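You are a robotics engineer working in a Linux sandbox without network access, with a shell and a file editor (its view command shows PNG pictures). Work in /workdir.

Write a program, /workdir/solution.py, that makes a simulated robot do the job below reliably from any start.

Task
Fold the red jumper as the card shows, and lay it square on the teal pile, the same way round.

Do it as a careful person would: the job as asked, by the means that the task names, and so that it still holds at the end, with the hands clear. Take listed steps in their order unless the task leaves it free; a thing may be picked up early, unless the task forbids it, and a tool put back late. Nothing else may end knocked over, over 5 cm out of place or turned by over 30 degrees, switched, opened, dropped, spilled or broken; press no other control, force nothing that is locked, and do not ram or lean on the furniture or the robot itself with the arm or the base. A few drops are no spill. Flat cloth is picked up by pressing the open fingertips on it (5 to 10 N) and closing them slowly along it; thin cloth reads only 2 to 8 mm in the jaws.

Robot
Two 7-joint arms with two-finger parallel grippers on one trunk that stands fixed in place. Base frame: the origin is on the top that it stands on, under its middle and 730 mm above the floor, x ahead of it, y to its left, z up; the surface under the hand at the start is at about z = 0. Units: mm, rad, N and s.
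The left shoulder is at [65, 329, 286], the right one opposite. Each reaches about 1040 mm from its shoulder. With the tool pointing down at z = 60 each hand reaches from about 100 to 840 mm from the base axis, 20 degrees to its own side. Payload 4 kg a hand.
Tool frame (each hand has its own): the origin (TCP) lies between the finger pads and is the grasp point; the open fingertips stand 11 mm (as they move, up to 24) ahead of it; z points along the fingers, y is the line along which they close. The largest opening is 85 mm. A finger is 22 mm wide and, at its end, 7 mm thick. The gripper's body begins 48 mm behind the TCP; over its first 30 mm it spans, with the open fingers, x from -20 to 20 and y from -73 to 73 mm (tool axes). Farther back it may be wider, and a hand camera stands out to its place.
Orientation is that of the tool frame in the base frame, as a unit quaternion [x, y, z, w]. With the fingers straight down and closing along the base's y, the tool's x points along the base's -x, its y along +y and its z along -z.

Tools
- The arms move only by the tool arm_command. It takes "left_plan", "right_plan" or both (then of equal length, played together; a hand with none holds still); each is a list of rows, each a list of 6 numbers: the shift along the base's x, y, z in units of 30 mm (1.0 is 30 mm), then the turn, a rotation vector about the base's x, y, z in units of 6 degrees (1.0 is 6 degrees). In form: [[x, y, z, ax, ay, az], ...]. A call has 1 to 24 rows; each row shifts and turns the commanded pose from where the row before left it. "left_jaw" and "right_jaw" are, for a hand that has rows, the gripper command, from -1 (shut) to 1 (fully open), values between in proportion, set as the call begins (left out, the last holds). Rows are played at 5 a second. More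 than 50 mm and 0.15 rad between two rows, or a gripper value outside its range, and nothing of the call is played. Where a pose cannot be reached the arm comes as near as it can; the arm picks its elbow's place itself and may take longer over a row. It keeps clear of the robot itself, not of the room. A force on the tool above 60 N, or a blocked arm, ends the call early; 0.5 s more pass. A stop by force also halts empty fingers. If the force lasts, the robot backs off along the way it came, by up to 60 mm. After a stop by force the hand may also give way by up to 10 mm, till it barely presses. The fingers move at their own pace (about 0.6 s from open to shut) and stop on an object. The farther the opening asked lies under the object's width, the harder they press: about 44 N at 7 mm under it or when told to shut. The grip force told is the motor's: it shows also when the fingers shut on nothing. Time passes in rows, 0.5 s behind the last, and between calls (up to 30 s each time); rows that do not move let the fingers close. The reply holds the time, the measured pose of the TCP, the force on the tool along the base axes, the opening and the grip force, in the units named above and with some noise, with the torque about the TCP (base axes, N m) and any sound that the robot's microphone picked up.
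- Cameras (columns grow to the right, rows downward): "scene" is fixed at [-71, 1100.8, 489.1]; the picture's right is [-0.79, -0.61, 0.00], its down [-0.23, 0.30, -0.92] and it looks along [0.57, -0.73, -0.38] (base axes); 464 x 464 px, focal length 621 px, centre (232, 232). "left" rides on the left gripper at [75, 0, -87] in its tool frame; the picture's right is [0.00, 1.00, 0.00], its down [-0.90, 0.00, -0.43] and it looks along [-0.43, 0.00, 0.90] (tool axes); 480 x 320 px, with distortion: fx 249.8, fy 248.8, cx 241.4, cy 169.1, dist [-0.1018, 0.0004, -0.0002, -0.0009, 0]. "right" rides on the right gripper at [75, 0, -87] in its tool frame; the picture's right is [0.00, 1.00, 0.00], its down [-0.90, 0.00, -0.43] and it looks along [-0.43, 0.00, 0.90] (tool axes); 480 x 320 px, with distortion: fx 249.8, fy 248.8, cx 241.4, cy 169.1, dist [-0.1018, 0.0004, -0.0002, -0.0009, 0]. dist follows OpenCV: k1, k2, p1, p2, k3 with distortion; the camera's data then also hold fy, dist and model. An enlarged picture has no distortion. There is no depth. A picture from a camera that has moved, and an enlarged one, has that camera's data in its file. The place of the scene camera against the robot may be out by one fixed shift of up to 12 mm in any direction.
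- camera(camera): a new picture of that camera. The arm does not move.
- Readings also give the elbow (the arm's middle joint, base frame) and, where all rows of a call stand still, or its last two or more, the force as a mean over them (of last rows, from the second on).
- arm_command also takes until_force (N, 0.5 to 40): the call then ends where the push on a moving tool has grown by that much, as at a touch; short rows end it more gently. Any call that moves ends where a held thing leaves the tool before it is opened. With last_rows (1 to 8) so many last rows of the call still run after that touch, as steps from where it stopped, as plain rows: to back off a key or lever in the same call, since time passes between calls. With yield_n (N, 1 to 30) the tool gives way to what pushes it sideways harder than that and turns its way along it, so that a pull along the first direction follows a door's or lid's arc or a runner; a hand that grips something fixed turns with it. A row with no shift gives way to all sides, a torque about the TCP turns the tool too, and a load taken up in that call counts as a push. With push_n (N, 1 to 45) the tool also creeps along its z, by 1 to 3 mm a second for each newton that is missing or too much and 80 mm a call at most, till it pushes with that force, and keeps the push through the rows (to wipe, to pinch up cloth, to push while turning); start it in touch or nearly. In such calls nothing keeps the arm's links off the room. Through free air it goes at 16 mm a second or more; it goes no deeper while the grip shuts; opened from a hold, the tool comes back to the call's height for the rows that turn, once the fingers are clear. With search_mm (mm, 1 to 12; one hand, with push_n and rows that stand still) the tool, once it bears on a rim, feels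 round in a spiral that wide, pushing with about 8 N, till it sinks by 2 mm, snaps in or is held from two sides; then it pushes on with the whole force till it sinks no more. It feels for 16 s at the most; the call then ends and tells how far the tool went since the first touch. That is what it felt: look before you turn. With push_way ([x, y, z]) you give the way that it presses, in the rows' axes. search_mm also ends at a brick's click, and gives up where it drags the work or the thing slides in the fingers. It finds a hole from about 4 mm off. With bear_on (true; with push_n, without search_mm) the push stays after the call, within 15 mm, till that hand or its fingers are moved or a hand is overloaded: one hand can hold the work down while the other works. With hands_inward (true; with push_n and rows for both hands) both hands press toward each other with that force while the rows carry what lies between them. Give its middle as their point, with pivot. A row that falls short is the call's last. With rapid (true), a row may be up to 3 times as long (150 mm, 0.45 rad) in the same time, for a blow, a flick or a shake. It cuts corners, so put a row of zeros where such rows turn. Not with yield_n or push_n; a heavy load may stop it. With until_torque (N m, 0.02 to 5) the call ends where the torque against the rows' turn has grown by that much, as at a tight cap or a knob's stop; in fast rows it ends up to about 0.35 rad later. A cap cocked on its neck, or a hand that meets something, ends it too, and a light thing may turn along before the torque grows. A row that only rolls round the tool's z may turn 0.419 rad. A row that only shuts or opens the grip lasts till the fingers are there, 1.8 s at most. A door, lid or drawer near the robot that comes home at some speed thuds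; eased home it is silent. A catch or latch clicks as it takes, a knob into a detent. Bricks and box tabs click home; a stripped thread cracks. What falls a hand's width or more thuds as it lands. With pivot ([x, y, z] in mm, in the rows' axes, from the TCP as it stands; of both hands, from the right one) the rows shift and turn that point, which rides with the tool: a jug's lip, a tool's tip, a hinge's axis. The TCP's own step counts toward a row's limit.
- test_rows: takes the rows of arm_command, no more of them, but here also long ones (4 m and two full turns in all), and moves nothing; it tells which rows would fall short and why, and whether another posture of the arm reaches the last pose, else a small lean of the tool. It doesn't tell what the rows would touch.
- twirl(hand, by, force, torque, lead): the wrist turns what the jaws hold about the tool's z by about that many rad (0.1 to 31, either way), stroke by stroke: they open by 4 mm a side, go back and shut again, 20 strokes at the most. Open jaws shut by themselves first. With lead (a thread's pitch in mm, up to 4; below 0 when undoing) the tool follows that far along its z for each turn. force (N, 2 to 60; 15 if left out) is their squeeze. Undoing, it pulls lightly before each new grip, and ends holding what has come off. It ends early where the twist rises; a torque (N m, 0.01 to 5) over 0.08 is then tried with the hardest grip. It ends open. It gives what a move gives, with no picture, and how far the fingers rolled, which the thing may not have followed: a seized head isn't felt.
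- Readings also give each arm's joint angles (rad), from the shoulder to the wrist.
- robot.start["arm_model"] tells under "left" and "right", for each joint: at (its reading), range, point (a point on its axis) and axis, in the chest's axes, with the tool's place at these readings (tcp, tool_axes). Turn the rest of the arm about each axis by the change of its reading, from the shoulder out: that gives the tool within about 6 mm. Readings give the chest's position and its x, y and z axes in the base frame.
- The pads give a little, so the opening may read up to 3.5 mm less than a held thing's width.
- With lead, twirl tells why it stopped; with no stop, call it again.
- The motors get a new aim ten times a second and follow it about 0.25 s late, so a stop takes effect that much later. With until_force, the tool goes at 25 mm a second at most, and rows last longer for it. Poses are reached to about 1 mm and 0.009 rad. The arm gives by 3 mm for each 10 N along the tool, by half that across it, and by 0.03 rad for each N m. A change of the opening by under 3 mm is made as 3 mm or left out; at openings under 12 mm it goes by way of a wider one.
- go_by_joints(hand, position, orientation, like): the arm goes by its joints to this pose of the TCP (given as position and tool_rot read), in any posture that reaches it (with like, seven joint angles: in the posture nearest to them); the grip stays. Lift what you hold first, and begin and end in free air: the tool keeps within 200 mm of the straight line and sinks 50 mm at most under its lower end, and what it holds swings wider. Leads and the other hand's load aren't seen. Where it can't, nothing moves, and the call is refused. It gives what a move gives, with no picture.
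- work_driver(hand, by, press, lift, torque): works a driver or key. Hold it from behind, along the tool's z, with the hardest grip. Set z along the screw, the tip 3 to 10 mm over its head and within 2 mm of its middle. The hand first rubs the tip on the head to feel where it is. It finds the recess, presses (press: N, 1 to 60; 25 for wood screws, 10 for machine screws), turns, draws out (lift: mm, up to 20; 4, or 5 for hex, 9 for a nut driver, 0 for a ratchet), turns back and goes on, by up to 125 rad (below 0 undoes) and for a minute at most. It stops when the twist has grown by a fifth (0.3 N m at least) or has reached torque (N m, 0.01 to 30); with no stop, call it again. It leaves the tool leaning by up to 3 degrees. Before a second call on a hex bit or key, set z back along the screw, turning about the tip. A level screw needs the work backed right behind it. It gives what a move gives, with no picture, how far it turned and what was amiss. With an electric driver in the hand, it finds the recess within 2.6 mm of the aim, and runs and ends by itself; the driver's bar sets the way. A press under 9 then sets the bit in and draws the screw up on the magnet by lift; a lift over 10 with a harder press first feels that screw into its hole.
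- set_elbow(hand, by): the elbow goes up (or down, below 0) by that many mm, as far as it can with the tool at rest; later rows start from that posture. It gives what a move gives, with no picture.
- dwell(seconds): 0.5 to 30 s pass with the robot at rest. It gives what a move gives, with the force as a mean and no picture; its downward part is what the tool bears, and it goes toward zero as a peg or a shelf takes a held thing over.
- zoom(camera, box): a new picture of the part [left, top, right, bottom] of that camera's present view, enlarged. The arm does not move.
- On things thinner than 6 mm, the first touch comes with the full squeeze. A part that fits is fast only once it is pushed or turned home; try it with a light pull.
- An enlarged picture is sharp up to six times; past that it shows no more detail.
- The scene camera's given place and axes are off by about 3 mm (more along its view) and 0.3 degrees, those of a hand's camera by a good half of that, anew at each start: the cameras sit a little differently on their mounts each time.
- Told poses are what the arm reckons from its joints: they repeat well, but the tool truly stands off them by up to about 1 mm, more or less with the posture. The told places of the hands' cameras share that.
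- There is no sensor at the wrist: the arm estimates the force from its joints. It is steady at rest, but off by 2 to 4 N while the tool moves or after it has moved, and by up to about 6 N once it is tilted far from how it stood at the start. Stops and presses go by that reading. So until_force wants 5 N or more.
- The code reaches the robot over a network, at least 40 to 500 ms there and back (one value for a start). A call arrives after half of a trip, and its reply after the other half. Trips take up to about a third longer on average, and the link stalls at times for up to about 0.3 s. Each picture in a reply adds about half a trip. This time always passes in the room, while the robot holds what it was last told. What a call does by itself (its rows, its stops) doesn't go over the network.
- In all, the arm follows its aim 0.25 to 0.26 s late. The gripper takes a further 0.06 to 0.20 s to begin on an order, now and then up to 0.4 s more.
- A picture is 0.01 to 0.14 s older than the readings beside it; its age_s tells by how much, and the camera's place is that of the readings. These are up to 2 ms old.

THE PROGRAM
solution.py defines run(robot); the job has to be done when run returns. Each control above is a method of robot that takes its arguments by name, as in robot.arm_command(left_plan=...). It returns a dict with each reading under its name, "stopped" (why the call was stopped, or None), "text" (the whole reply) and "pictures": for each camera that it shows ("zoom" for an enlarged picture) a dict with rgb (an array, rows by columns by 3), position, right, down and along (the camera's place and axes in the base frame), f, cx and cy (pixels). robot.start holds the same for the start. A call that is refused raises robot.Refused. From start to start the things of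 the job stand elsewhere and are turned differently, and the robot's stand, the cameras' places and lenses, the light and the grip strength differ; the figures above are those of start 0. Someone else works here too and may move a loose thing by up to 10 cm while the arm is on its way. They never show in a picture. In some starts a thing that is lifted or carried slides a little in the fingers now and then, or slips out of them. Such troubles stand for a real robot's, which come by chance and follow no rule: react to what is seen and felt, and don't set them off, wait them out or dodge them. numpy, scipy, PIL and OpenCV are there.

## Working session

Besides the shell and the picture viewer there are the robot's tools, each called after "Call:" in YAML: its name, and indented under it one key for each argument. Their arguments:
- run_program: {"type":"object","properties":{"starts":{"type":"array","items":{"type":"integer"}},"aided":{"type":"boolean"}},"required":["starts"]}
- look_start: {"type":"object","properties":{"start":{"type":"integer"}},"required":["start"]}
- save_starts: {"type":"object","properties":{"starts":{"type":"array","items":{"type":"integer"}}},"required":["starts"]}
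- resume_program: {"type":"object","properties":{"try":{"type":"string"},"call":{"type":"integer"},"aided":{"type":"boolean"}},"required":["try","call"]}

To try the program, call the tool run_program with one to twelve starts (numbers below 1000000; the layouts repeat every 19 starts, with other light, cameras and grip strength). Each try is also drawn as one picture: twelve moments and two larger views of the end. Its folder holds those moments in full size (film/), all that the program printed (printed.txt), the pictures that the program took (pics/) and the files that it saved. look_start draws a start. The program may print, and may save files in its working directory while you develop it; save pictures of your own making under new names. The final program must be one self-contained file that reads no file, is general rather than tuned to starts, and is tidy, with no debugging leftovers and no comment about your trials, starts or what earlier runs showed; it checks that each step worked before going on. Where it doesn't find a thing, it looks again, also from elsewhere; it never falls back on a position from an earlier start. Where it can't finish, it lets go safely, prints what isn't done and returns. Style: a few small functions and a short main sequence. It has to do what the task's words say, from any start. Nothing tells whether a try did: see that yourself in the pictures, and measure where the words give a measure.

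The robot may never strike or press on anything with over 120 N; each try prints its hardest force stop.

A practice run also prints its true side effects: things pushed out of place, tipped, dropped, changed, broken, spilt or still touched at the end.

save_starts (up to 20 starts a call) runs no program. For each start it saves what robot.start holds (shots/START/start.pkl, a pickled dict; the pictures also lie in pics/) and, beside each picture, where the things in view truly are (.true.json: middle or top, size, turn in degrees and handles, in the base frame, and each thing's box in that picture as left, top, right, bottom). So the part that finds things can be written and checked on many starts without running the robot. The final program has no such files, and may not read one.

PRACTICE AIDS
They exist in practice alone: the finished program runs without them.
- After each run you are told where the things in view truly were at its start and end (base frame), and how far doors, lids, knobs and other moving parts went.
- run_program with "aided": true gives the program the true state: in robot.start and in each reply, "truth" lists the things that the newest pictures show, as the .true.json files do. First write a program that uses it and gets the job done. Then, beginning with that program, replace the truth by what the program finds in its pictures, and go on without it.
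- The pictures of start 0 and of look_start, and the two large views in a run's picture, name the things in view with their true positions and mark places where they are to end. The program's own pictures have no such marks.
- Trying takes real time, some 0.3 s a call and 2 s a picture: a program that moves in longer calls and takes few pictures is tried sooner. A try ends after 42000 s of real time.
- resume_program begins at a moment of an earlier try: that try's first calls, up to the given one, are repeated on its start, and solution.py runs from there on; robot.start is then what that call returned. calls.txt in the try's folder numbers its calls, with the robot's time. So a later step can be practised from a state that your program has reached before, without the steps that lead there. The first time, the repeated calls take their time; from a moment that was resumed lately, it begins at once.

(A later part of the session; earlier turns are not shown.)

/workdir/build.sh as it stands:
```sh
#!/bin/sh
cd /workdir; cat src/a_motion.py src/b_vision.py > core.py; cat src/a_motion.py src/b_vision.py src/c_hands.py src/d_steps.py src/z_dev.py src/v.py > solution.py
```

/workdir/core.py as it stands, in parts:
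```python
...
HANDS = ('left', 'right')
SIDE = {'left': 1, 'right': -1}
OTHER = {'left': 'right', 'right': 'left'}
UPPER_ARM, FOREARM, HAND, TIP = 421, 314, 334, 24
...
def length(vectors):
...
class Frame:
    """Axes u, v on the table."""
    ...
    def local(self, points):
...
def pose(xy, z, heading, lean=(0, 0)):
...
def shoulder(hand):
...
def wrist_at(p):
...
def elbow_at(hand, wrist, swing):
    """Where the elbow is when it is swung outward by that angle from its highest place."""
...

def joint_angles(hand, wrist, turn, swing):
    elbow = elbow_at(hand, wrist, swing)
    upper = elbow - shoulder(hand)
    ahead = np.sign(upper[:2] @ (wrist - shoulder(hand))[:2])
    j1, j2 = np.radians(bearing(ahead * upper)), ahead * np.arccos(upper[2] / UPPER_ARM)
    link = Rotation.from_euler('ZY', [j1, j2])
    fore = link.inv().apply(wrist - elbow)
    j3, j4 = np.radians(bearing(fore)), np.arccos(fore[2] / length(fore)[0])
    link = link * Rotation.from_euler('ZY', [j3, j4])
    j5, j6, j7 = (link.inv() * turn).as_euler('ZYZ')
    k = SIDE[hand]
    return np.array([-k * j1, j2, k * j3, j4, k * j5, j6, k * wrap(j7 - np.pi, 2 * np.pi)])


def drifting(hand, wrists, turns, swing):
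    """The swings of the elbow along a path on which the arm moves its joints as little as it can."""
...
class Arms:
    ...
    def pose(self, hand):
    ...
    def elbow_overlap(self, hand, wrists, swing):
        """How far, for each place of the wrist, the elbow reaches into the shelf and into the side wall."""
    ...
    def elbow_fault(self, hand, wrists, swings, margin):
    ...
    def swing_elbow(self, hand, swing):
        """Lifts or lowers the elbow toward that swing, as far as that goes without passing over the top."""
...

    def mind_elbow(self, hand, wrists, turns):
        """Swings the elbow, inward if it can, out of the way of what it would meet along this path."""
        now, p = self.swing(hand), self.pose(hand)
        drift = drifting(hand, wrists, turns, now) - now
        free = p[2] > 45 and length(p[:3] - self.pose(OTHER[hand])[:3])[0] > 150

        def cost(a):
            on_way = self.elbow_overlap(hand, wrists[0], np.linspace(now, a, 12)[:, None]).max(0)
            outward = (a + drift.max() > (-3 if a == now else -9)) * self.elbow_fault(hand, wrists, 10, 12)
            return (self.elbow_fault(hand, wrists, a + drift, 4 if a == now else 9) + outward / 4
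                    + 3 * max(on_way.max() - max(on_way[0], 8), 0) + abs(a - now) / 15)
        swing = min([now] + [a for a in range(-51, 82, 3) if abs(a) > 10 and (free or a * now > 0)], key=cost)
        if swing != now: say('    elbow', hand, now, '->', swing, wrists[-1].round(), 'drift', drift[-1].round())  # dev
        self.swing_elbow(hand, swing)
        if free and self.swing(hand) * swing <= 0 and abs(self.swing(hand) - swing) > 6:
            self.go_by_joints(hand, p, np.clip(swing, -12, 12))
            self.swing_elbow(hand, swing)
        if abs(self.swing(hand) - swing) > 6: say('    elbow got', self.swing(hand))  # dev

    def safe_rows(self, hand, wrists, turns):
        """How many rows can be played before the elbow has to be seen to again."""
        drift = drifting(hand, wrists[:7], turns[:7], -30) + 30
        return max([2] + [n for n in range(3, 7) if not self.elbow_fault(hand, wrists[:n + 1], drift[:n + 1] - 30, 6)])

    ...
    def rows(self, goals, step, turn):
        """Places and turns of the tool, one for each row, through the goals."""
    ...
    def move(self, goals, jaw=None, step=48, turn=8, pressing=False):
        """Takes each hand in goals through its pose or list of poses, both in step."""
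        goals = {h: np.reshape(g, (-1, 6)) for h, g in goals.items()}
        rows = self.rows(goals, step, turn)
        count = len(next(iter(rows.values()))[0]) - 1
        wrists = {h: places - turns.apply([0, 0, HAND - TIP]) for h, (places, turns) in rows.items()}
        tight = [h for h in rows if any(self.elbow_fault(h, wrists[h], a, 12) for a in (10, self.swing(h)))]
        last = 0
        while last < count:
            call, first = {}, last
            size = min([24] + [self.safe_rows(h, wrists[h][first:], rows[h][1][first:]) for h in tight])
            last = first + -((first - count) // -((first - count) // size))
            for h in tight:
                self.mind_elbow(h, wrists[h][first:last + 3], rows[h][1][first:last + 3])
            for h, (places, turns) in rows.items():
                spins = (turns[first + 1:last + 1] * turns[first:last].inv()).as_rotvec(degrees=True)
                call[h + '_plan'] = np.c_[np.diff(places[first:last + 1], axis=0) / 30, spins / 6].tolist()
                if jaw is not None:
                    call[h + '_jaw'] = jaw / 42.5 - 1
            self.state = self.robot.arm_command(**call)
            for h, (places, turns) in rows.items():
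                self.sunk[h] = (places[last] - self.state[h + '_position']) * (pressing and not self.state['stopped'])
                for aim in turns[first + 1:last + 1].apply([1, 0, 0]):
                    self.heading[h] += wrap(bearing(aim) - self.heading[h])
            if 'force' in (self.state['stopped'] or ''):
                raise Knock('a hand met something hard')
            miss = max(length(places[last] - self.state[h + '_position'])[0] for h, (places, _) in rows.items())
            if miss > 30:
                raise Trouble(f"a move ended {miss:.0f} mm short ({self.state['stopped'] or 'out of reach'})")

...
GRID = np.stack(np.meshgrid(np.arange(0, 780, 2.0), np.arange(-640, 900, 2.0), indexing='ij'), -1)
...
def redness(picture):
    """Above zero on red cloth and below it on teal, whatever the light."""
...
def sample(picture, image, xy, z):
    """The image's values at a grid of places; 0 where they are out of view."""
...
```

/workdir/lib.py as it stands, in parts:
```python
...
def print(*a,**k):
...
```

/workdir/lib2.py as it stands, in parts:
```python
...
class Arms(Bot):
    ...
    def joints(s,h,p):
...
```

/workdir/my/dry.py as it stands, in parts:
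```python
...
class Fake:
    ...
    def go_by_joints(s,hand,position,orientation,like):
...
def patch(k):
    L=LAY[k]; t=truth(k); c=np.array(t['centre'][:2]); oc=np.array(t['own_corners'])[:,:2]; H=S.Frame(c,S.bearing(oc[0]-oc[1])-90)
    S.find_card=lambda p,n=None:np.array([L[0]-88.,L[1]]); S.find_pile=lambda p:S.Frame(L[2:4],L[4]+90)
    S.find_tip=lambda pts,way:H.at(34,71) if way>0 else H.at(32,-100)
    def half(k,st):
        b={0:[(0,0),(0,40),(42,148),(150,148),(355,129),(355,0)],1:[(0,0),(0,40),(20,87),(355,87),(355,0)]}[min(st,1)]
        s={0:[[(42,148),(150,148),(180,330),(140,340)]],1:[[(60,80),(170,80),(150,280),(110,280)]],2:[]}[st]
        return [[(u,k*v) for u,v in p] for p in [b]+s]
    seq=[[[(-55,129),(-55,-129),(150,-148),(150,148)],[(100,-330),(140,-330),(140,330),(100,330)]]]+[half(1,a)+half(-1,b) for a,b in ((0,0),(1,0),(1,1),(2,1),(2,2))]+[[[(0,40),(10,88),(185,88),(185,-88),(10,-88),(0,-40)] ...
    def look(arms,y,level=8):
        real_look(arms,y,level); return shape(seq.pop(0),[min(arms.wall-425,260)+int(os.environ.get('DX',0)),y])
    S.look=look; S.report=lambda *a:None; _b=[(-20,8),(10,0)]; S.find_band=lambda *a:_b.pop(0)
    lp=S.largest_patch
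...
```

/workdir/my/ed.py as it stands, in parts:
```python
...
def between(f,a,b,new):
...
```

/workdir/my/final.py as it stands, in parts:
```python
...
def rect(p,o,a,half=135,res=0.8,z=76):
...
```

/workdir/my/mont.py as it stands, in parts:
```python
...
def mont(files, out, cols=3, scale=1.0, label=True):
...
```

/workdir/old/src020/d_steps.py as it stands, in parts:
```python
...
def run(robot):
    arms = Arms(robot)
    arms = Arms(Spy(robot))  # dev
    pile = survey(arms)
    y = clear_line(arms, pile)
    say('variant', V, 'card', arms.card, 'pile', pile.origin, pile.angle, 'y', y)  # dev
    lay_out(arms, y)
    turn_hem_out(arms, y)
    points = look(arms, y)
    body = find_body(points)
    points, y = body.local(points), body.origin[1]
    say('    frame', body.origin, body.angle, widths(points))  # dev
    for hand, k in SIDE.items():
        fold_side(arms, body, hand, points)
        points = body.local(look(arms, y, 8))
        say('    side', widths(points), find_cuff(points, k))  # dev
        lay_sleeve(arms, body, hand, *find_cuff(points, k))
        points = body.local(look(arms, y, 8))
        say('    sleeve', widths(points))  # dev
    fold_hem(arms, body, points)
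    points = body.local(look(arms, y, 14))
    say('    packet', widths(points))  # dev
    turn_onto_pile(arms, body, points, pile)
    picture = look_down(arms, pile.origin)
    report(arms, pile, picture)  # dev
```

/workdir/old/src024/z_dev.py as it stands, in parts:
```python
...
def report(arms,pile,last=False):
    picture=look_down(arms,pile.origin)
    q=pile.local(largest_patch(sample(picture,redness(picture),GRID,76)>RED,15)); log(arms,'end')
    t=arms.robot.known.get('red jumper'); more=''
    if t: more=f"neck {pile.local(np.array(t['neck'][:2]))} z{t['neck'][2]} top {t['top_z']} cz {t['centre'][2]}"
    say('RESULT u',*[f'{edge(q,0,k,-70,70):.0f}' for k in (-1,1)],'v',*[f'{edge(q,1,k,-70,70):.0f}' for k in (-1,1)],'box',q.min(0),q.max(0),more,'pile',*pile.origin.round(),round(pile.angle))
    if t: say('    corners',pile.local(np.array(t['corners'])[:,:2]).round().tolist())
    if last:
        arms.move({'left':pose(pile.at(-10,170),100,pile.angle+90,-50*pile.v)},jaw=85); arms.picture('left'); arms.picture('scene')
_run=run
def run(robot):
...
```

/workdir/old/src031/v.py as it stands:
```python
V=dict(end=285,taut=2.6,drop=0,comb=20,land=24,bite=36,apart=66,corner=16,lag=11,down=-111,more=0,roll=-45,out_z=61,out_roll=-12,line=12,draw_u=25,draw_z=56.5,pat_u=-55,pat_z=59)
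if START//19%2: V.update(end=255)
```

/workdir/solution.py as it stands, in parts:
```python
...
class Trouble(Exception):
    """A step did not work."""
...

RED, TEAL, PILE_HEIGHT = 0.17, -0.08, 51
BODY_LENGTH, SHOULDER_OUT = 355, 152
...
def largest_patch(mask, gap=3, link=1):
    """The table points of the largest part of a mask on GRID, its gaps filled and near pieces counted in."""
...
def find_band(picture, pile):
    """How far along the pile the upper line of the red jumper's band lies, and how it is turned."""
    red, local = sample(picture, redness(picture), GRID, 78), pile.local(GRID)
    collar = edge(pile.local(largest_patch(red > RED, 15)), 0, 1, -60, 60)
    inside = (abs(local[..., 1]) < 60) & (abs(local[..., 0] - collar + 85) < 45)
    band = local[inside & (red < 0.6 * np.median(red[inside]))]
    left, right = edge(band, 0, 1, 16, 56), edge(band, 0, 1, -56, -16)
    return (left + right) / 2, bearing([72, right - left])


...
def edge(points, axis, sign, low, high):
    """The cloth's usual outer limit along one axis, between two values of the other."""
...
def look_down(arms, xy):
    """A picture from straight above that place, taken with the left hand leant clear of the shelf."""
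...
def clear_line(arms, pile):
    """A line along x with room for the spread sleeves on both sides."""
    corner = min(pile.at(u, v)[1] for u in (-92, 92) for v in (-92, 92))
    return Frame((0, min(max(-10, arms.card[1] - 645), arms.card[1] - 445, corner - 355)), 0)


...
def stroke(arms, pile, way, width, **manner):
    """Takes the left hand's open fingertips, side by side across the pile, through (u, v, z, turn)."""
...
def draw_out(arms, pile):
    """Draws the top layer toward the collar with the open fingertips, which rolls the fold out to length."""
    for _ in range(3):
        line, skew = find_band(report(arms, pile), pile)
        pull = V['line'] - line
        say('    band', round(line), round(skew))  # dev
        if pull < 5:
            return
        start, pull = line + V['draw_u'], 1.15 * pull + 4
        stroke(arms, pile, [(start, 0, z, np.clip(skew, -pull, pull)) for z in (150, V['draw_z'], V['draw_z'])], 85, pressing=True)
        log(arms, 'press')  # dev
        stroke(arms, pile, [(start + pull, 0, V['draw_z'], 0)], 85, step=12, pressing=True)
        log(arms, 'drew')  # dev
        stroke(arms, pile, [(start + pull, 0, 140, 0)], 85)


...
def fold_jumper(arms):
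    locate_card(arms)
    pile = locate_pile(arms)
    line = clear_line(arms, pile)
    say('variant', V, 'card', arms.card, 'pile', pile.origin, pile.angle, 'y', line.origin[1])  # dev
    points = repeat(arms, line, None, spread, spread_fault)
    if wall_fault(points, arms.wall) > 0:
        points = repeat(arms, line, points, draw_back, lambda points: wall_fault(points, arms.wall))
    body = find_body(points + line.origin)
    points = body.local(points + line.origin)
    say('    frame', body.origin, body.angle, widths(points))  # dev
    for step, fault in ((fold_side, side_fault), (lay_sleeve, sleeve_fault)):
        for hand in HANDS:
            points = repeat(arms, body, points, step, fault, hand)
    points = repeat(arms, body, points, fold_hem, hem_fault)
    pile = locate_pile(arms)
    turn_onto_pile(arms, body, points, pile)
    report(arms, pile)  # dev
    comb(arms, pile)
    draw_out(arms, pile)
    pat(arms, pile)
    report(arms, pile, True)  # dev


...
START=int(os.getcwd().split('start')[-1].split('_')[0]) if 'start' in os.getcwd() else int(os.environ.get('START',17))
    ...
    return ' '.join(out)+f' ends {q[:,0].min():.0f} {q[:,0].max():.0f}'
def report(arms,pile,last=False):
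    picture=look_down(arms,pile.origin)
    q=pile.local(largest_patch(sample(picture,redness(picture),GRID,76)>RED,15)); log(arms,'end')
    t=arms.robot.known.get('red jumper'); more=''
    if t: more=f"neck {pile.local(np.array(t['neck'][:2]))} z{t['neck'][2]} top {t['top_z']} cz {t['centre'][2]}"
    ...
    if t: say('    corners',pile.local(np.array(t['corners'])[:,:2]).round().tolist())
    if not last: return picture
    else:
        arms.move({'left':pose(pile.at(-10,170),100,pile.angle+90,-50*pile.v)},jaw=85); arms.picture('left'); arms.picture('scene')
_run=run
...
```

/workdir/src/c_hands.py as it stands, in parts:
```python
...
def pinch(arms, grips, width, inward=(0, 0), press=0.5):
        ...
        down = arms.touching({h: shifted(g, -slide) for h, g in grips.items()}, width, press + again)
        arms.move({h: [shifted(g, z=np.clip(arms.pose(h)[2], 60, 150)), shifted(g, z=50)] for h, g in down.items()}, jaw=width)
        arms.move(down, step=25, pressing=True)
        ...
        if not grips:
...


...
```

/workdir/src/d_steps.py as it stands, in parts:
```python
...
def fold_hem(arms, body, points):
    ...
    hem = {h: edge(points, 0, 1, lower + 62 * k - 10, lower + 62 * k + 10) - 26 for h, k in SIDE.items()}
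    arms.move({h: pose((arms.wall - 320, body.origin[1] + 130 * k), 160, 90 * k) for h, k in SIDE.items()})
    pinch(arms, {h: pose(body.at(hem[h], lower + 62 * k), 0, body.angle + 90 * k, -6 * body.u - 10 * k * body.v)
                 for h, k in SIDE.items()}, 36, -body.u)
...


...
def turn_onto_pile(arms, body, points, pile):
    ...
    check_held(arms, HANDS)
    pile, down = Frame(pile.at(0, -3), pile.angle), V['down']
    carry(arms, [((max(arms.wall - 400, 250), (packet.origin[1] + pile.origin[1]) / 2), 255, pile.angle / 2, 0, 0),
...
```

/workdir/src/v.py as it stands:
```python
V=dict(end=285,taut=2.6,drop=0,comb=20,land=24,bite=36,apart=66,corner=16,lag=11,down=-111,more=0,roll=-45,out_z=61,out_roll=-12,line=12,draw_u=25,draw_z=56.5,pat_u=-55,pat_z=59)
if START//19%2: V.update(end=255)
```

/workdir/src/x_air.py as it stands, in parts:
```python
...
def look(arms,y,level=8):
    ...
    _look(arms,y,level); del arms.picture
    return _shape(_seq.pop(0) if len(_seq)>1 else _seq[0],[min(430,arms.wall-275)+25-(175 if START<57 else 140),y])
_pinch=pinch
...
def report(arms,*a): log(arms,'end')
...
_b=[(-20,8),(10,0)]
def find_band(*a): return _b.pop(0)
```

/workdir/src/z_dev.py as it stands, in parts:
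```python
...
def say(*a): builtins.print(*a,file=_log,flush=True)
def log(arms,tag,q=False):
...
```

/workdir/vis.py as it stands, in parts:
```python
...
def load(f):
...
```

```bash
cd /workdir && cat > /tmp/e1.py <<'EOF'
import sys; sys.path.insert(0,'my'); from ed import *
between(A,"    def mind_elbow(self","    def safe_rows(",'''    def can_flip(self, hand):
        """Whether the hand has the free air that its arm needs to go by its joints."""
        p = self.pose(hand)
        return p[2] > 45 and length(p[:3] - self.pose(OTHER[hand])[:3])[0] > 150

    def swing_costs(self, hand, wrists, turns, rows):
        """For each swing that the elbow could take, how badly it would fare in the next rows of this path."""
        now, near = self.swing(hand), wrists[:rows]
        drift = drifting(hand, near, turns[:rows], now) - now
        outward = self.elbow_fault(hand, wrists, 10, 12) / 4

        def cost(a):
            on_way = self.elbow_overlap(hand, wrists[0], np.linspace(now, a, 12)[:, None]).max(0)
            return (self.elbow_fault(hand, near, a + drift, 4 if a == now else 9) + abs(a - now) / 15
                    + outward * (a + drift.max() > (-3 if a == now else -9)) + 3 * max(on_way.max() - max(on_way[0], 8), 0))
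        free = self.can_flip(hand)
        return {a: cost(a) for a in [now] + [a for a in range(-51, 82, 3) if abs(a) > 10 and (free or a * now > 0)]}

    def mind_elbows(self, costs):
        """Takes the cheapest pair of swings that keeps the arms apart."""
        left, right = (costs.get(h, {self.swing(h): 0}) for h in HANDS)
        limbs = [arm_points(h, wrist_at(self.pose(h)), list(c)) for h, c in zip(HANDS, (left, right))]
        gaps = length(limbs[0][:, None, :, None] - limbs[1][:, None]).min((0, 1, 4))
        total = np.hypot(np.c_[list(left.values())], list(right.values())) + 2 * np.maximum(152 - gaps, 0)
        best = {h: list(c)[i] for h, c, i in zip(HANDS, (left, right), np.unravel_index(total.argmin(), total.shape))}
        for hand in sorted(costs, key=lambda h: self.swing(h) - best[h]):
            swing, p = best[hand], self.pose(hand)
            if swing != self.swing(hand): say('    elbow', hand, self.swing(hand), '->', swing, wrist_at(p).round(), 'cost', round(total.min()), 'gap', round(gaps.flat[total.argmin()]))  # dev
            self.swing_elbow(hand, swing)
            if self.can_flip(hand) and self.swing(hand) * swing <= 0 and abs(self.swing(hand) - swing) > 6:
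                self.go_by_joints(hand, p, np.clip(swing, -12, 12))
                self.swing_elbow(hand, swing)
            if abs(self.swing(hand) - swing) > 6: say('    elbow got', self.swing(hand))  # dev

''')
sub(A,'''            for h in tight:
                self.mind_elbow(h, wrists[h][first:last + 3], rows[h][1][first:last + 3])
''','''            self.mind_elbows({h: self.swing_costs(h, wrists[h][first:], rows[h][1][first:], last + 3 - first)
                              for h in tight if not leans_back(h, wrists[h][first:])})
''')
sub(A,'''def joint_angles(''','''def arm_points(hand, wrist, swings):
    """Points along the forearm and the upper arm, for each of these swings."""
    elbows, parts = elbow_at(hand, wrist, np.c_[swings]), np.linspace(0, 1, 5)[:, None, None]
    return np.concatenate([elbows + parts * (wrist - elbows), elbows + parts[1:3] * (shoulder(hand) - elbows)])


def leans_back(hand, wrists):
    """Whether the upper arm passes the upright on this path; there a swing of the elbow would twist the shoulder."""
    return length(wrists - shoulder(hand) - [0, 0, UPPER_ARM]).min() < FOREARM + 5


def joint_angles(''')
sub(C,"np.clip(arms.pose(h)[2], 60, 150)","np.clip(arms.pose(h)[2], 60, 110)")
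sub(D,"body.origin[1] + 130 * k), 160, 90 * k) for h, k in SIDE.items()})\n    pinch","body.origin[1] + 130 * k), 120, 90 * k) for h, k in SIDE.items()})\n    pinch")
sub(D,"pile.angle), V['down']","pile.angle), V['down'] + 0.27 * max(10 - pile.angle, 0)")
sub('my/dry.py','gap<125','gap<135')
EOF
python3 /tmp/e1.py && ./build.sh && time Q=1 START=0 python3 my/dry.py 7 10 2>&1 | cut -c1-200
```

```text
===== 7
variant {'end': 285, 'taut': 2.6, 'drop': 0, 'comb': 20, 'land': 24, 'bite': 36, 'apart': 66, 'corner': 16, 'lag': 11, 'down': -111, 'more': 0, 'roll': -45, 'out_z': 61, 'out_roll': -12, 'line': 12, '
    elbow got -12
    tips [348.7 151.5] [432.9   2.6]
   KIN right [383. -20. 204.] [383. -20. 514.] 503 [ 0.76  0.43 -0.    1.66 -0.    1.05 -1.42] gap 220 ['shelf 158 50']
    elbow left 0 -> -12 [350. 200. 512.] cost 1 gap 222
    elbow right 0 -> -15 [383. -20. 514.] cost 1 gap 222
    elbow got -12
    elbow left -33 -> -15 [316. 335. 439.] cost 6 gap 483
    elbow right -8 -> -18 [ 316. -330.  439.] cost 6 gap 483
    elbow left -17 -> -30 [325. 303. 344.] cost 1 gap 367
    hem [137.3 104. ] [ 137.3 -124. ] 320.7
    elbow left 19 -> 12 [135.  90. 334.] cost 38 gap 175
    elbow right -1 -> -15 [ 99. -81. 331.] cost 38 gap 175
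    elbow left 17 -> -21 [289. 107. 488.] cost 3 gap 234
    elbow right -22 -> -30 [ 380. -127.  443.] cost 1 gap 218
    elbow right -32 -> -30 [ 463. -127.  341.] cost 7 gap 150
    elbow left -31 -> -30 [475. 107. 341.] cost 7 gap 150
    elbow right -32 -> -30 [ 463. -127.  341.] cost 10 gap 150
    elbow left -31 -> -30 [475. 107. 341.] cost 10 gap 150
    elbow right -31 -> -27 [ 457. -127.  332.] cost 10 gap 157
    spread fault -16.0 220:167/-165 280:287/-285 340:333/-334 ends 168 524
    frame [169.7 -10. ] 1.3027551975274565e-14 30:121/-121 55:179/-177 100:267/-265 160:336/-336 220:143/-143 280:137/-137 340:133/-133 ends -2 354
   KIN right [ 384. -140.  194.] [ 384. -140.  504.] 434 [ 0.32  0.3  -0.27  1.91  0.1   0.94 -0.63] gap 337 ['shelf 165 51']
    elbow right 5 -> -18 [ 384. -140.  504.] cost 2 gap 355
    elbow left 4 -> -12 [238. 169. 382.] cost 15 gap 145
   KIN left [233. 136.  41.] [244. 163. 349.] 256 [ 1.    0.5   0.34  2.49 -1.07  0.29  0.35] gap 129 []
    elbow right -33 -> -15 [464. 131. 331.] cost 77 gap 167
    elbow left -29 -> -42 [217.  29. 379.] cost 46 gap 151
    elbow right -6 -> -30 [464.  11. 374.] cost 46 gap 151
    elbow right -20 -> -27 [464. -90. 336.] cost 17 gap 151
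    elbow right -28 -> -12 [ 464. -137.  386.] cost 25 gap 148
    fold_side left fault -5.0 30:87/-121 55:87/-177 100:245/-265 160:211/-336 220:87/-143 280:87/-137 340:87/-133 ends -2 354
   KIN left [384. 120. 194.] [384. 120. 504.] 443 [ 0.42  0.32 -0.21  1.88  0.08  0.95 -0.66] gap 333 ['shelf 163 51']
    elbow left 4 -> -18 [384. 120. 504.] cost 1 gap 358
   KIN left [ 505. -137.  100.] [ 464. -169.  406.] 653 [ 1.14  1.06  0.67  0.96 -0.43  1.24 -0.63] gap 132 []
    elbow right 6 -> -12 [ 255. -189.  382.] cost 28 gap 138
   KIN left [ 505. -119.   25.] [ 464. -151.  331.] 630 [ 1.14  1.12  0.64  1.1  -0.47  1.05 -0.58] gap 123 []
    elbow left -14 -> -27 [464.  28. 360.] cost 31 gap 153
    elbow right -37 -> -51 [212.  11. 367.] cost 31 gap 153
    elbow left -21 -> -27 [464.  85. 311.] cost 5 gap 155
    elbow left -28 -> -18 [464. 117. 386.] cost 7 gap 151
    fold_side right fault -5.0 30:87/-87 55:87/-87 100:245/-245 160:211/-209 220:87/-87 280:87/-87 340:87/-87 ends -2 354
    elbow left 2 -> -33 [312. 297. 382.] cost 2 gap 482
    lay_sleeve left fault -39.0 30:87/-87 55:87/-87 100:87/-245 160:87/-209 220:87/-87 280:87/-87 340:87/-87 ends -2 354
    elbow right -2 -> -27 [ 312. -317.  380.] cost 5 gap 513
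    lay_sleeve right fault -39.0 30:87/-87 55:87/-87 100:87/-87 160:87/-87 220:87/-87 280:87/-87 340:87/-87 ends -2 354
    elbow right 1 -> -36 [ 274. -140.  454.] cost 4 gap 214
    elbow left 7 -> -39 [274. 120. 454.] cost 4 gap 214
   KIN right [427. -99. 140.] [ 403. -134.  447.] 427 [ 1.26  0.69  1.15  1.93 -0.9   0.98 -1.27] gap 134 []
    elbow right -40 -> -36 [ 453. -133.  448.] cost 0 gap 155
    elbow left -42 -> -39 [452. 113. 447.] cost 0 gap 155
    elbow left -43 -> -33 [497. 110. 382.] cost 1 gap 159
    elbow right -41 -> -33 [ 491. -130.  383.] cost 1 gap 159
    elbow left -33 -> -30 [477. 110. 347.] cost 8 gap 156
    elbow right -32 -> -30 [ 466. -129.  346.] cost 8 gap 156
   KIN left [513.  56.  27.] [467. 110. 329.] 465 [ 0.96  0.89  0.74  1.8  -1.14  0.7  -1.15] gap 135 []
    elbow right -31 -> -27 [ 453. -129.  328.] cost 10 gap 154
    elbow left -32 -> -30 [467. 110. 329.] cost 10 gap 154
    elbow right -31 -> -27 [ 453. -130.  328.] cost 10 gap 155
    elbow left -32 -> -30 [467. 110. 330.] cost 10 gap 155
    fold_hem fault -39.0 30:89/-89 55:89/-89 100:89/-89 160:89/-89 ends -2 184
    elbow left -2 -> -12 [155.  55. 328.] cost 1 gap 262
    elbow got -12
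    elbow right -7 -> -15 [185. -89. 331.] cost 1 gap 226
    band -20 8
    band 10 0
rows 685
===== 10
variant {'end': 285, 'taut': 2.6, 'drop': 0, 'comb': 20, 'land': 24, 'bite': 36, 'apart': 66, 'corner': 16, 'lag': 11, 'down': -111, 'more': 0, 'roll': -45, 'out_z': 61, 'out_roll': -12, 'line': 12, '
    tips [448.1 329.3] [453.  158.4]
    hem [187.3 152. ] [187.3 -74. ] 368.7
    elbow left -2 -> -15 [158.  98. 330.] cost 10 gap 175
    elbow right 30 -> -21 [305. -77. 466.] cost 3 gap 232
    elbow left -19 -> -27 [448. 155. 459.] cost 1 gap 232
    spread fault -14.0 220:54/-52 280:190/-188 340:308/-306 ends 218 572
    frame [217.7  39.4] 1.3100957223589636e-14 30:120/-119 55:177/-176 100:263/-262 160:336/-336 220:143/-142 280:137/-136 340:131/-132 ends 0 354
    elbow right 9 -> -15 [433. -91. 504.] cost 2 gap 358
    elbow left 5 -> -12 [280. 218. 383.] cost 1 gap 176
    elbow right -22 -> -33 [515. 179. 331.] cost 1 gap 153
   KIN left [279. 149.  65.] [271. 139. 374.] 298 [ 1.33  0.55  0.8   2.36 -0.78  0.51  0.1 ] gap 120 []
    elbow right -8 -> -18 [515. -54. 311.] cost 1 gap 168
    elbow right -20 -> -18 [515. -86. 386.] cost 0 gap 154
    fold_side left fault -5.0 30:87/-119 55:87/-176 100:245/-262 160:211/-336 220:87/-142 280:87/-136 340:87/-132 ends 0 354
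    elbow got 12
    elbow right 15 -> -12 [ 281. -104.  484.] cost 2 gap 267
    elbow left 8 -> -15 [433. 169. 504.] cost 2 gap 351
    elbow left -23 -> -21 [ 515. -101.  331.] cost 45 gap 151
    elbow right -27 -> -39 [262.   1. 379.] cost 30 gap 148
    elbow left -13 -> -27 [515.  18. 373.] cost 30 gap 148
    elbow left -16 -> -12 [515. 166. 386.] cost 24 gap 140
    elbow right 0 -> -12 [ 280. -121.  504.] cost 1 gap 323
    fold_side right fault -4.0 30:87/-88 55:87/-88 100:245/-242 160:211/-208 220:87/-88 280:87/-88 340:87/-88 ends 0 354
    elbow right 0 -> -12 [283. -56. 502.] cost 1 gap 190
    elbow got 12
    elbow left 7 -> -15 [343. 220. 466.] cost 1 gap 457
    elbow right 0 -> -12 [ 323. -236.  504.] cost 1 gap 405
    lay_sleeve left fault -38.0 30:87/-88 55:87/-88 100:87/-242 160:87/-208 220:87/-88 280:87/-88 340:87/-88 ends 0 354
    elbow right 0 -> -12 [283. -56. 502.] cost 1 gap 190
    lay_sleeve right fault -38.0 30:87/-88 55:87/-88 100:87/-88 160:87/-88 220:87/-88 280:87/-88 340:87/-88 ends 0 354
    elbow left -3 -> -21 [323. 169. 454.] cost 2 gap 260
    elbow right 1 -> -24 [323. -91. 454.] cost 2 gap 260
    fold_hem fault -39.0 30:89/-88 55:89/-88 100:89/-88 160:89/-88 ends 0 186
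    band -20 8
    band 10 0
rows 679
real	0m56.461s
user	0m54.428s
sys	0m0.484s
```

```bash
cd /workdir && cat my/final.py; ls runs/031_start599/pics | tail -12; cat runs/031_start599/pics/$(ls runs/031_start599/pics | grep json | tail -1) | head -c 600
```

```text
"""final.py cols prefix "starts" : end views in the pile's frame (top view + oblique)"""
import sys,glob,re; sys.path.insert(0,'/workdir'); sys.path.insert(0,'/workdir/my')
from tops import *
from stage import runs
def rect(p,o,a,half=135,res=0.8,z=76):
    u=np.array([np.cos(np.radians(a)),np.sin(np.radians(a))]); v=np.array([-u[1],u[0]])
    s=np.arange(half,-half,-res); xy=np.array(o)+s[:,None,None]*u+s[None,:,None]*v
    uv=project(p,np.dstack([xy,np.full(xy.shape[:2],float(z))])).astype(np.float32)
    im=cv2.remap(p['rgb'],uv[...,0],uv[...,1],cv2.INTER_CUBIC)[...,::-1].copy()
    im=(255*(im/255.)**0.65).astype(np.uint8)
    c=half/res; r=92/res; cv2.rectangle(im,(int(c-r),int(c-r)),(int(c+r),int(c+r)),(0,255,255),1); return im
if __name__=='__main__':
    ims=[]; only=sys.argv[3].split()
    for run in runs(sys.argv[2]):
        s=run.split('start')[-1]
        if only and s not in only: continue
        m=re.findall(r'RESULT.* pile (\S+) (\S+) (\S+)',open(run+'/log.txt').read())
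        if not m: continue
        x,y,a=map(float,m[-1]); fs=sorted(glob.glob(run+'/pics/*_left.png'))
        im=rect(load(fs[-2]),(x,y),a); cv2.putText(im,s,(4,14),0,0.5,(255,0,0),1); H=im.shape[0]
        ob=cv2.imread(fs[-1])[:300,70:410]; ob=(255*(ob/255.)**0.65).astype(np.uint8); ob=cv2.resize(ob,(H,H))
        ims.append(np.hstack([im,ob]))
    mont(ims,'/workdir/my/m.png',int(sys.argv[1]))
286_left.json
286_left.png
290_left.json
290_left.png
296_left.json
296_left.png
304_left.json
304_left.png
306_left.json
306_left.png
307_scene.json
307_scene.png
{"position": [-130.3, -314.2, 503.7], "right": [0.7734, -0.634, 0.0], "down": [-0.2238, -0.273, -0.9356], "along": [0.5932, 0.7236, -0.3529], "f": 637.4, "cx": 232.0, "cy": 232.0, "age_s": 0.094}
```

```bash
cd /workdir && cat > my/tealend.py <<'EOF'
import sys,glob,re; sys.path.insert(0,'/workdir'); sys.path.insert(0,'/workdir/my')
from tops import *
from final import rect
import core as S
ims=[]
for run in sorted(glob.glob('runs/031_start*')):
    m=re.findall(r'RESULT.* pile (\S+) (\S+) (\S+)',open(run+'/log.txt').read())
    if not m: continue
    x,y,a=map(float,m[-1]); fs=sorted(glob.glob(run+'/pics/*_left.png'))[-1-len(m):-1]; P=S.Frame((x,y),a); out=[]
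    for f in fs:
        p=load(f); red=S.sample(p,S.redness(p),S.GRID,45); q=P.local(S.GRID[red<S.TEAL]); q=q[(abs(q[:,1])<80)&(q[:,0]>50)&(q[:,0]<140)]
        out.append((len(q),round(np.percentile(q[:,0],97)) if len(q) else None))
    print(run,out); im=rect(load(fs[-1]),(x,y),a,z=60); cv2.putText(im,run[-3:],(4,14),0,0.5,(255,0,0),1); ims.append(im)
mont(ims,'/workdir/my/m.png',5)
EOF
python3 my/tealend.py
```

```text
runs/031_start570 [(798, 86), (210, 86), (58, 87), (45, 86), (53, 86)]
runs/031_start571 [(470, 87), (32, 87), (25, 88), (9, 87), (11, 87)]
runs/031_start575 [(551, 86), (109, 85), (4, 84), (12, 85)]
runs/031_start579 [(523, 87), (13, 77), (13, 78), (23, 80)]
runs/031_start580 [(942, 83), (927, 83), (99, 84), (100, 84), (97, 84)]
runs/031_start584 [(1242, 86), (1130, 86), (242, 96), (251, 96)]
runs/031_start587 [(532, 86), (519, 86), (199, 88), (121, 87), (78, 87)]
runs/031_start599 [(833, 84), (838, 84), (335, 107), (369, 106)]
runs/031_start602 [(349, 84), (345, 84), (37, 84), (29, 84), (22, 84)]
runs/031_start603 [(956, 85), (203, 86), (73, 87), (64, 87), (61, 87)]
```

View /workdir/my/m.png

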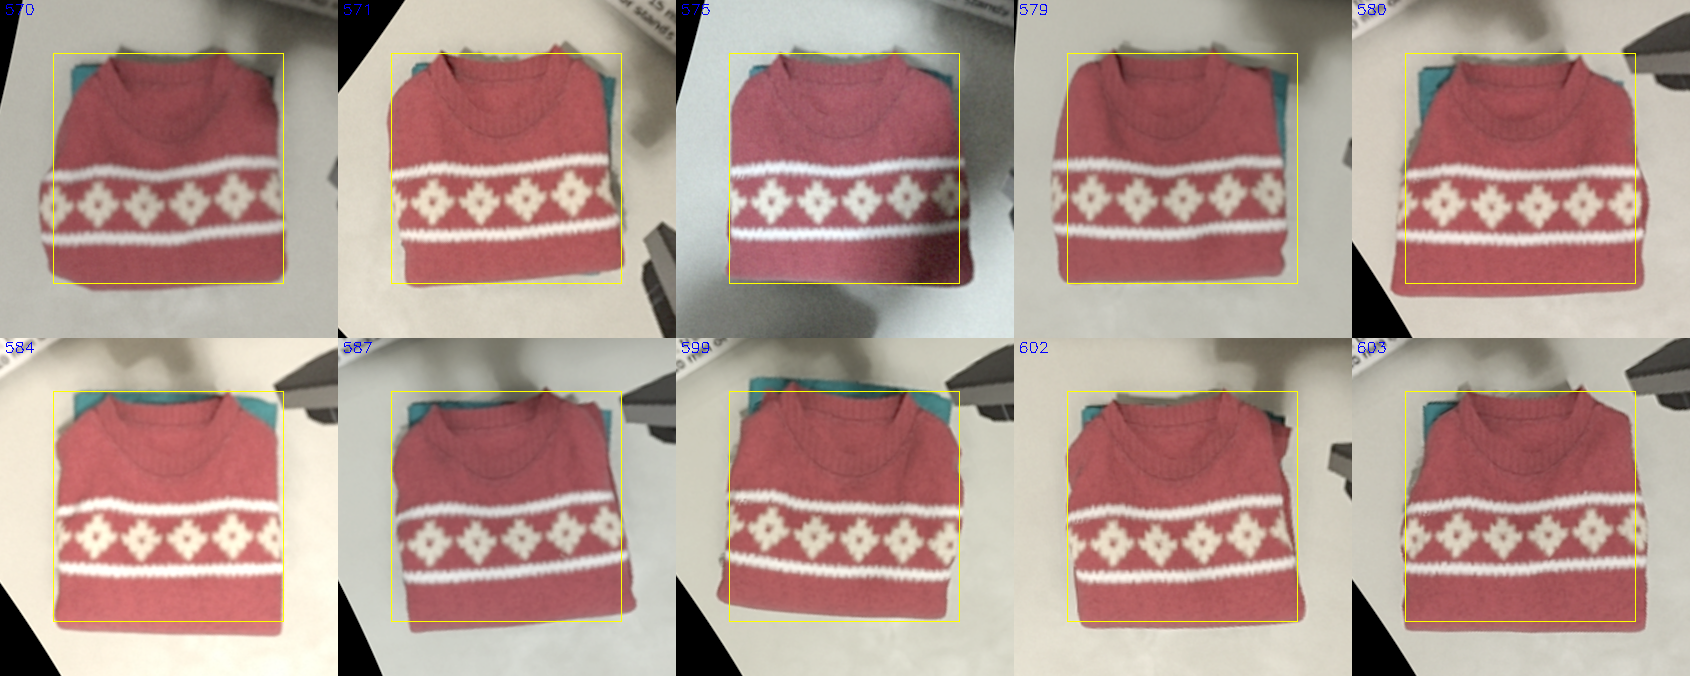

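```bash
cd /workdir && cat > /tmp/e2.py <<'EOF'
import sys; sys.path.insert(0,'my'); from ed import *
between(B,"def find_band(","    collar = edge(",'''def pile_shift(picture, pile):
    """How far the pile's collar end shows beyond where it lay."""
    teal = pile.local(GRID[sample(picture, redness(picture), GRID, PILE_HEIGHT - 6) < TEAL])
    end = teal[(abs(teal - [95, 0]) < [45, 80]).all(1), 0]
    return max(np.percentile(end, 97) - PILE_HALF, 0) if len(end) > 60 else 0


def misfit(picture, pile):
    """By how much the worst edge of the red jumper is off that of the pile."""
    points = pile.local(largest_patch(sample(picture, redness(picture), GRID, 76) > RED, 15)) - [pile_shift(picture, pile), 0]
    return max(abs(k * edge(points, axis, k, -70, 70) - PILE_HALF) for axis in (0, 1) for k in (-1, 1))


def find_band(picture, pile):
    """How far along the pile the upper line of the red jumper's band lies, and how it is turned."""
    red, local = sample(picture, redness(picture), GRID, 78), pile.local(GRID)
''')
sub(B,"RED, TEAL, PILE_HEIGHT = 0.17, -0.08, 51","RED, TEAL, PILE_HEIGHT, PILE_HALF = 0.17, -0.08, 51, 86")
between(D,"        line, skew = find_band(","        stroke(arms, pile, [(start, 0, z, np.clip",'''        picture = look_down(arms, pile.origin)
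        report(arms, pile, picture)  # dev
        (line, skew), moved = find_band(picture, pile), pile_shift(picture, pile)
        short = V['line'] + moved - line
        say('    band', round(line), round(skew), 'moved', round(moved))  # dev
        if short < 5 or moved > 35:
            return
        start, pull = line + V['draw_u'], min(1.15 * short + 4, 44 - moved)
''')
sub(D,"    report(arms, pile)  # dev\n    comb","    report(arms, pile, look_down(arms, pile.origin))  # dev\n    comb")
sub(D,"    report(arms, pile, True)  # dev\n",'''    picture = look_down(arms, pile.origin)
    report(arms, pile, picture, True)  # dev
    if misfit(picture, pile) > 25:
        raise Trouble('it does not lie square on the pile')
''')
sub(D,'''    corner = min(pile.at''','''    if arms.wall - 58 - BODY_LENGTH < 150:
        raise Trouble('there is no room to spread it between the robot and the wall')
    corner = min(pile.at''')
sub(Z,'''def report(arms,pile,last=False):
    picture=look_down(arms,pile.origin)
''','''def report(arms,pile,picture,last=False):
''')
sub(Z,'''    if not last: return picture
    else:
''','''    if last:
        say('misfit',misfit(picture,pile))
''')
sub(A,"np.maximum(152 - gaps, 0)","np.maximum(V['gap'] - gaps, 0)")
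sub('src/x_air.py',"[min(430,arms.wall-275)+25-(175 if START<57 else 140),y]","[min(260,arms.wall-425),y]")
open('src/x_air.py','a').write("def misfit(*a): return 0\n")
sub('my/dry.py',"S.report=lambda *a:None;","S.report=lambda *a:None; S.misfit=lambda *a:0; S.pile_shift=lambda *a:0;")
open('src/v.py','w').write("""V=dict(gap=152,end=285,taut=2.6,drop=0,comb=20,land=24,bite=36,apart=66,corner=16,lag=11,down=-111,more=0,roll=-45,out_z=61,out_roll=-12,line=12,draw_u=25,draw_z=56.5,pat_u=-55,pat_z=59)
if START//19%2: V.update(gap=138)
""")
EOF
python3 /tmp/e2.py && ./build.sh && Q=1 START=19 python3 my/dry.py 4 7 2>&1 | cut -c1-160 | grep -v fault; cat src/x_air.py >> solution.py; python3 -c "import solution"
```

```text
===== 4
   KIN right [454.   6. 234.] [415.   6. 542.] 552 [0.78 0.49 0.03 1.46 0.08 1.1  2.36] gap 346 ['shelf 95 2']
    elbow right -3 -> -15 [285.   6. 513.] cost 1 gap 328
Traceback (most recent call last):
  File "/workdir/solution.py", line 1004, in run
    fold_jumper(arms)
    ~~~~~~~~~~~^^^^^^
  File "/workdir/solution.py", line 976, in fold_jumper
    line = clear_line(arms, pile)
  File "/workdir/solution.py", line 662, in clear_line
    raise Trouble('there is no room to spread it between the robot and the wall')
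solution.Trouble: there is no room to spread it between the robot and the wall

The jumper is not folded onto the pile: there is no room to spread it between the robot and the wall
rows 21
===== 7
variant {'gap': 138, 'end': 285, 'taut': 2.6, 'drop': 0, 'comb': 20, 'land': 24, 'bite': 36, 'apart': 66, 'corner': 16, 'lag': 11, 'down': -111, 'more': 0, 'rol
    elbow got -12
    tips [348.7 151.5] [432.9   2.6]
   KIN right [383. -20. 204.] [383. -20. 514.] 503 [ 0.76  0.43 -0.    1.66 -0.    1.05 -1.42] gap 220 ['shelf 158 50']
    elbow left 0 -> -12 [350. 200. 512.] cost 1 gap 222
    elbow right 0 -> -15 [383. -20. 514.] cost 1 gap 222
    elbow got -12
    elbow left -33 -> -15 [316. 335. 439.] cost 6 gap 483
    elbow right -8 -> -18 [ 316. -330.  439.] cost 6 gap 483
    elbow left -17 -> -30 [325. 303. 344.] cost 1 gap 367
    hem [137.3 104. ] [ 137.3 -124. ] 320.7
    elbow left 19 -> 12 [135.  90. 334.] cost 38 gap 175
    elbow right -1 -> -15 [ 99. -81. 331.] cost 38 gap 175
    elbow left 17 -> -21 [289. 107. 488.] cost 3 gap 234
    elbow right -22 -> -30 [ 380. -127.  443.] cost 1 gap 218
    frame [169.7 -10. ] 1.3027551975274565e-14 30:121/-121 55:179/-177 100:267/-265 160:336/-336 220:143/-143 280:137/-137 340:133/-133 ends -2 354
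   KIN right [ 384. -140.  194.] [ 384. -140.  504.] 434 [ 0.32  0.3  -0.27  1.91  0.1   0.94 -0.63] gap 337 ['shelf 165 51']
    elbow right 5 -> -18 [ 384. -140.  504.] cost 2 gap 355
    elbow left 4 -> -12 [238. 169. 382.] cost 1 gap 145
   KIN left [233. 136.  41.] [244. 163. 349.] 256 [ 1.    0.5   0.34  2.49 -1.07  0.29  0.35] gap 129 []
   KIN left [231.  80.  74.] [217.  29. 379.] 352 [ 1.71  0.65  0.88  2.18 -0.55  0.7  -0.46] gap 122 []
    elbow left -29 -> -39 [217.  29. 379.] cost 33 gap 138
    elbow right -22 -> -33 [464.  11. 374.] cost 33 gap 138
    elbow right -23 -> -30 [464. -90. 336.] cost 7 gap 140
    elbow right -31 -> -18 [ 464. -137.  386.] cost 8 gap 137
   KIN left [384. 120. 194.] [384. 120. 504.] 443 [ 0.42  0.32 -0.21  1.88  0.08  0.95 -0.66] gap 333 ['shelf 163 51']
    elbow left 4 -> -18 [384. 120. 504.] cost 1 gap 358
   KIN left [ 505. -137.  100.] [ 464. -169.  406.] 653 [ 1.14  1.06  0.67  0.96 -0.43  1.24 -0.63] gap 132 []
    elbow right 6 -> -12 [ 255. -189.  382.] cost 1 gap 138
   KIN left [ 505. -119.   25.] [ 464. -151.  331.] 630 [ 1.14  1.12  0.64  1.1  -0.47  1.05 -0.58] gap 123 []
    elbow left -22 -> -33 [464. -31. 374.] cost 34 gap 140
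    elbow right -31 -> -48 [226. -49. 380.] cost 34 gap 140
    elbow left -20 -> -30 [464.  85. 311.] cost 1 gap 149
    elbow left -31 -> -24 [464. 117. 386.] cost 0 gap 140
   KIN right [ 232. -170.  192.] [ 232. -170.  502.] 319 [ 1.88  0.89  2.03  2.29 -0.78  1.41 -0.93] gap 133 []
    elbow left 2 -> -33 [312. 297. 382.] cost 2 gap 482
    elbow right -2 -> -27 [ 312. -317.  380.] cost 5 gap 513
    elbow right 1 -> -36 [ 274. -140.  454.] cost 4 gap 214
    elbow left 7 -> -39 [274. 120. 454.] cost 4 gap 214
   KIN right [427. -99. 140.] [ 403. -134.  447.] 427 [ 1.26  0.69  1.15  1.93 -0.9   0.98 -1.27] gap 134 []
    elbow left -42 -> -39 [452. 113. 447.] cost 0 gap 139
    elbow right -41 -> -33 [ 491. -130.  383.] cost 1 gap 139
    elbow left -43 -> -39 [497. 110. 382.] cost 1 gap 139
   KIN left [515.  56.  60.] [487. 110. 364.] 486 [ 1.04  0.95  0.98  1.72 -1.16  0.98 -1.17] gap 120 []
    elbow left -43 -> -33 [477. 110. 347.] cost 3 gap 137
    elbow left -32 -> -30 [467. 110. 329.] cost 3 gap 138
    elbow left -32 -> -30 [467. 110. 330.] cost 3 gap 139
    elbow left -4 -> -12 [155.  55. 328.] cost 1 gap 262
    elbow got -12
    elbow right -7 -> -15 [185. -89. 331.] cost 1 gap 226
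    band -20 8 moved 0
    elbow got 12
    band 10 0 moved 0
rows 743
```

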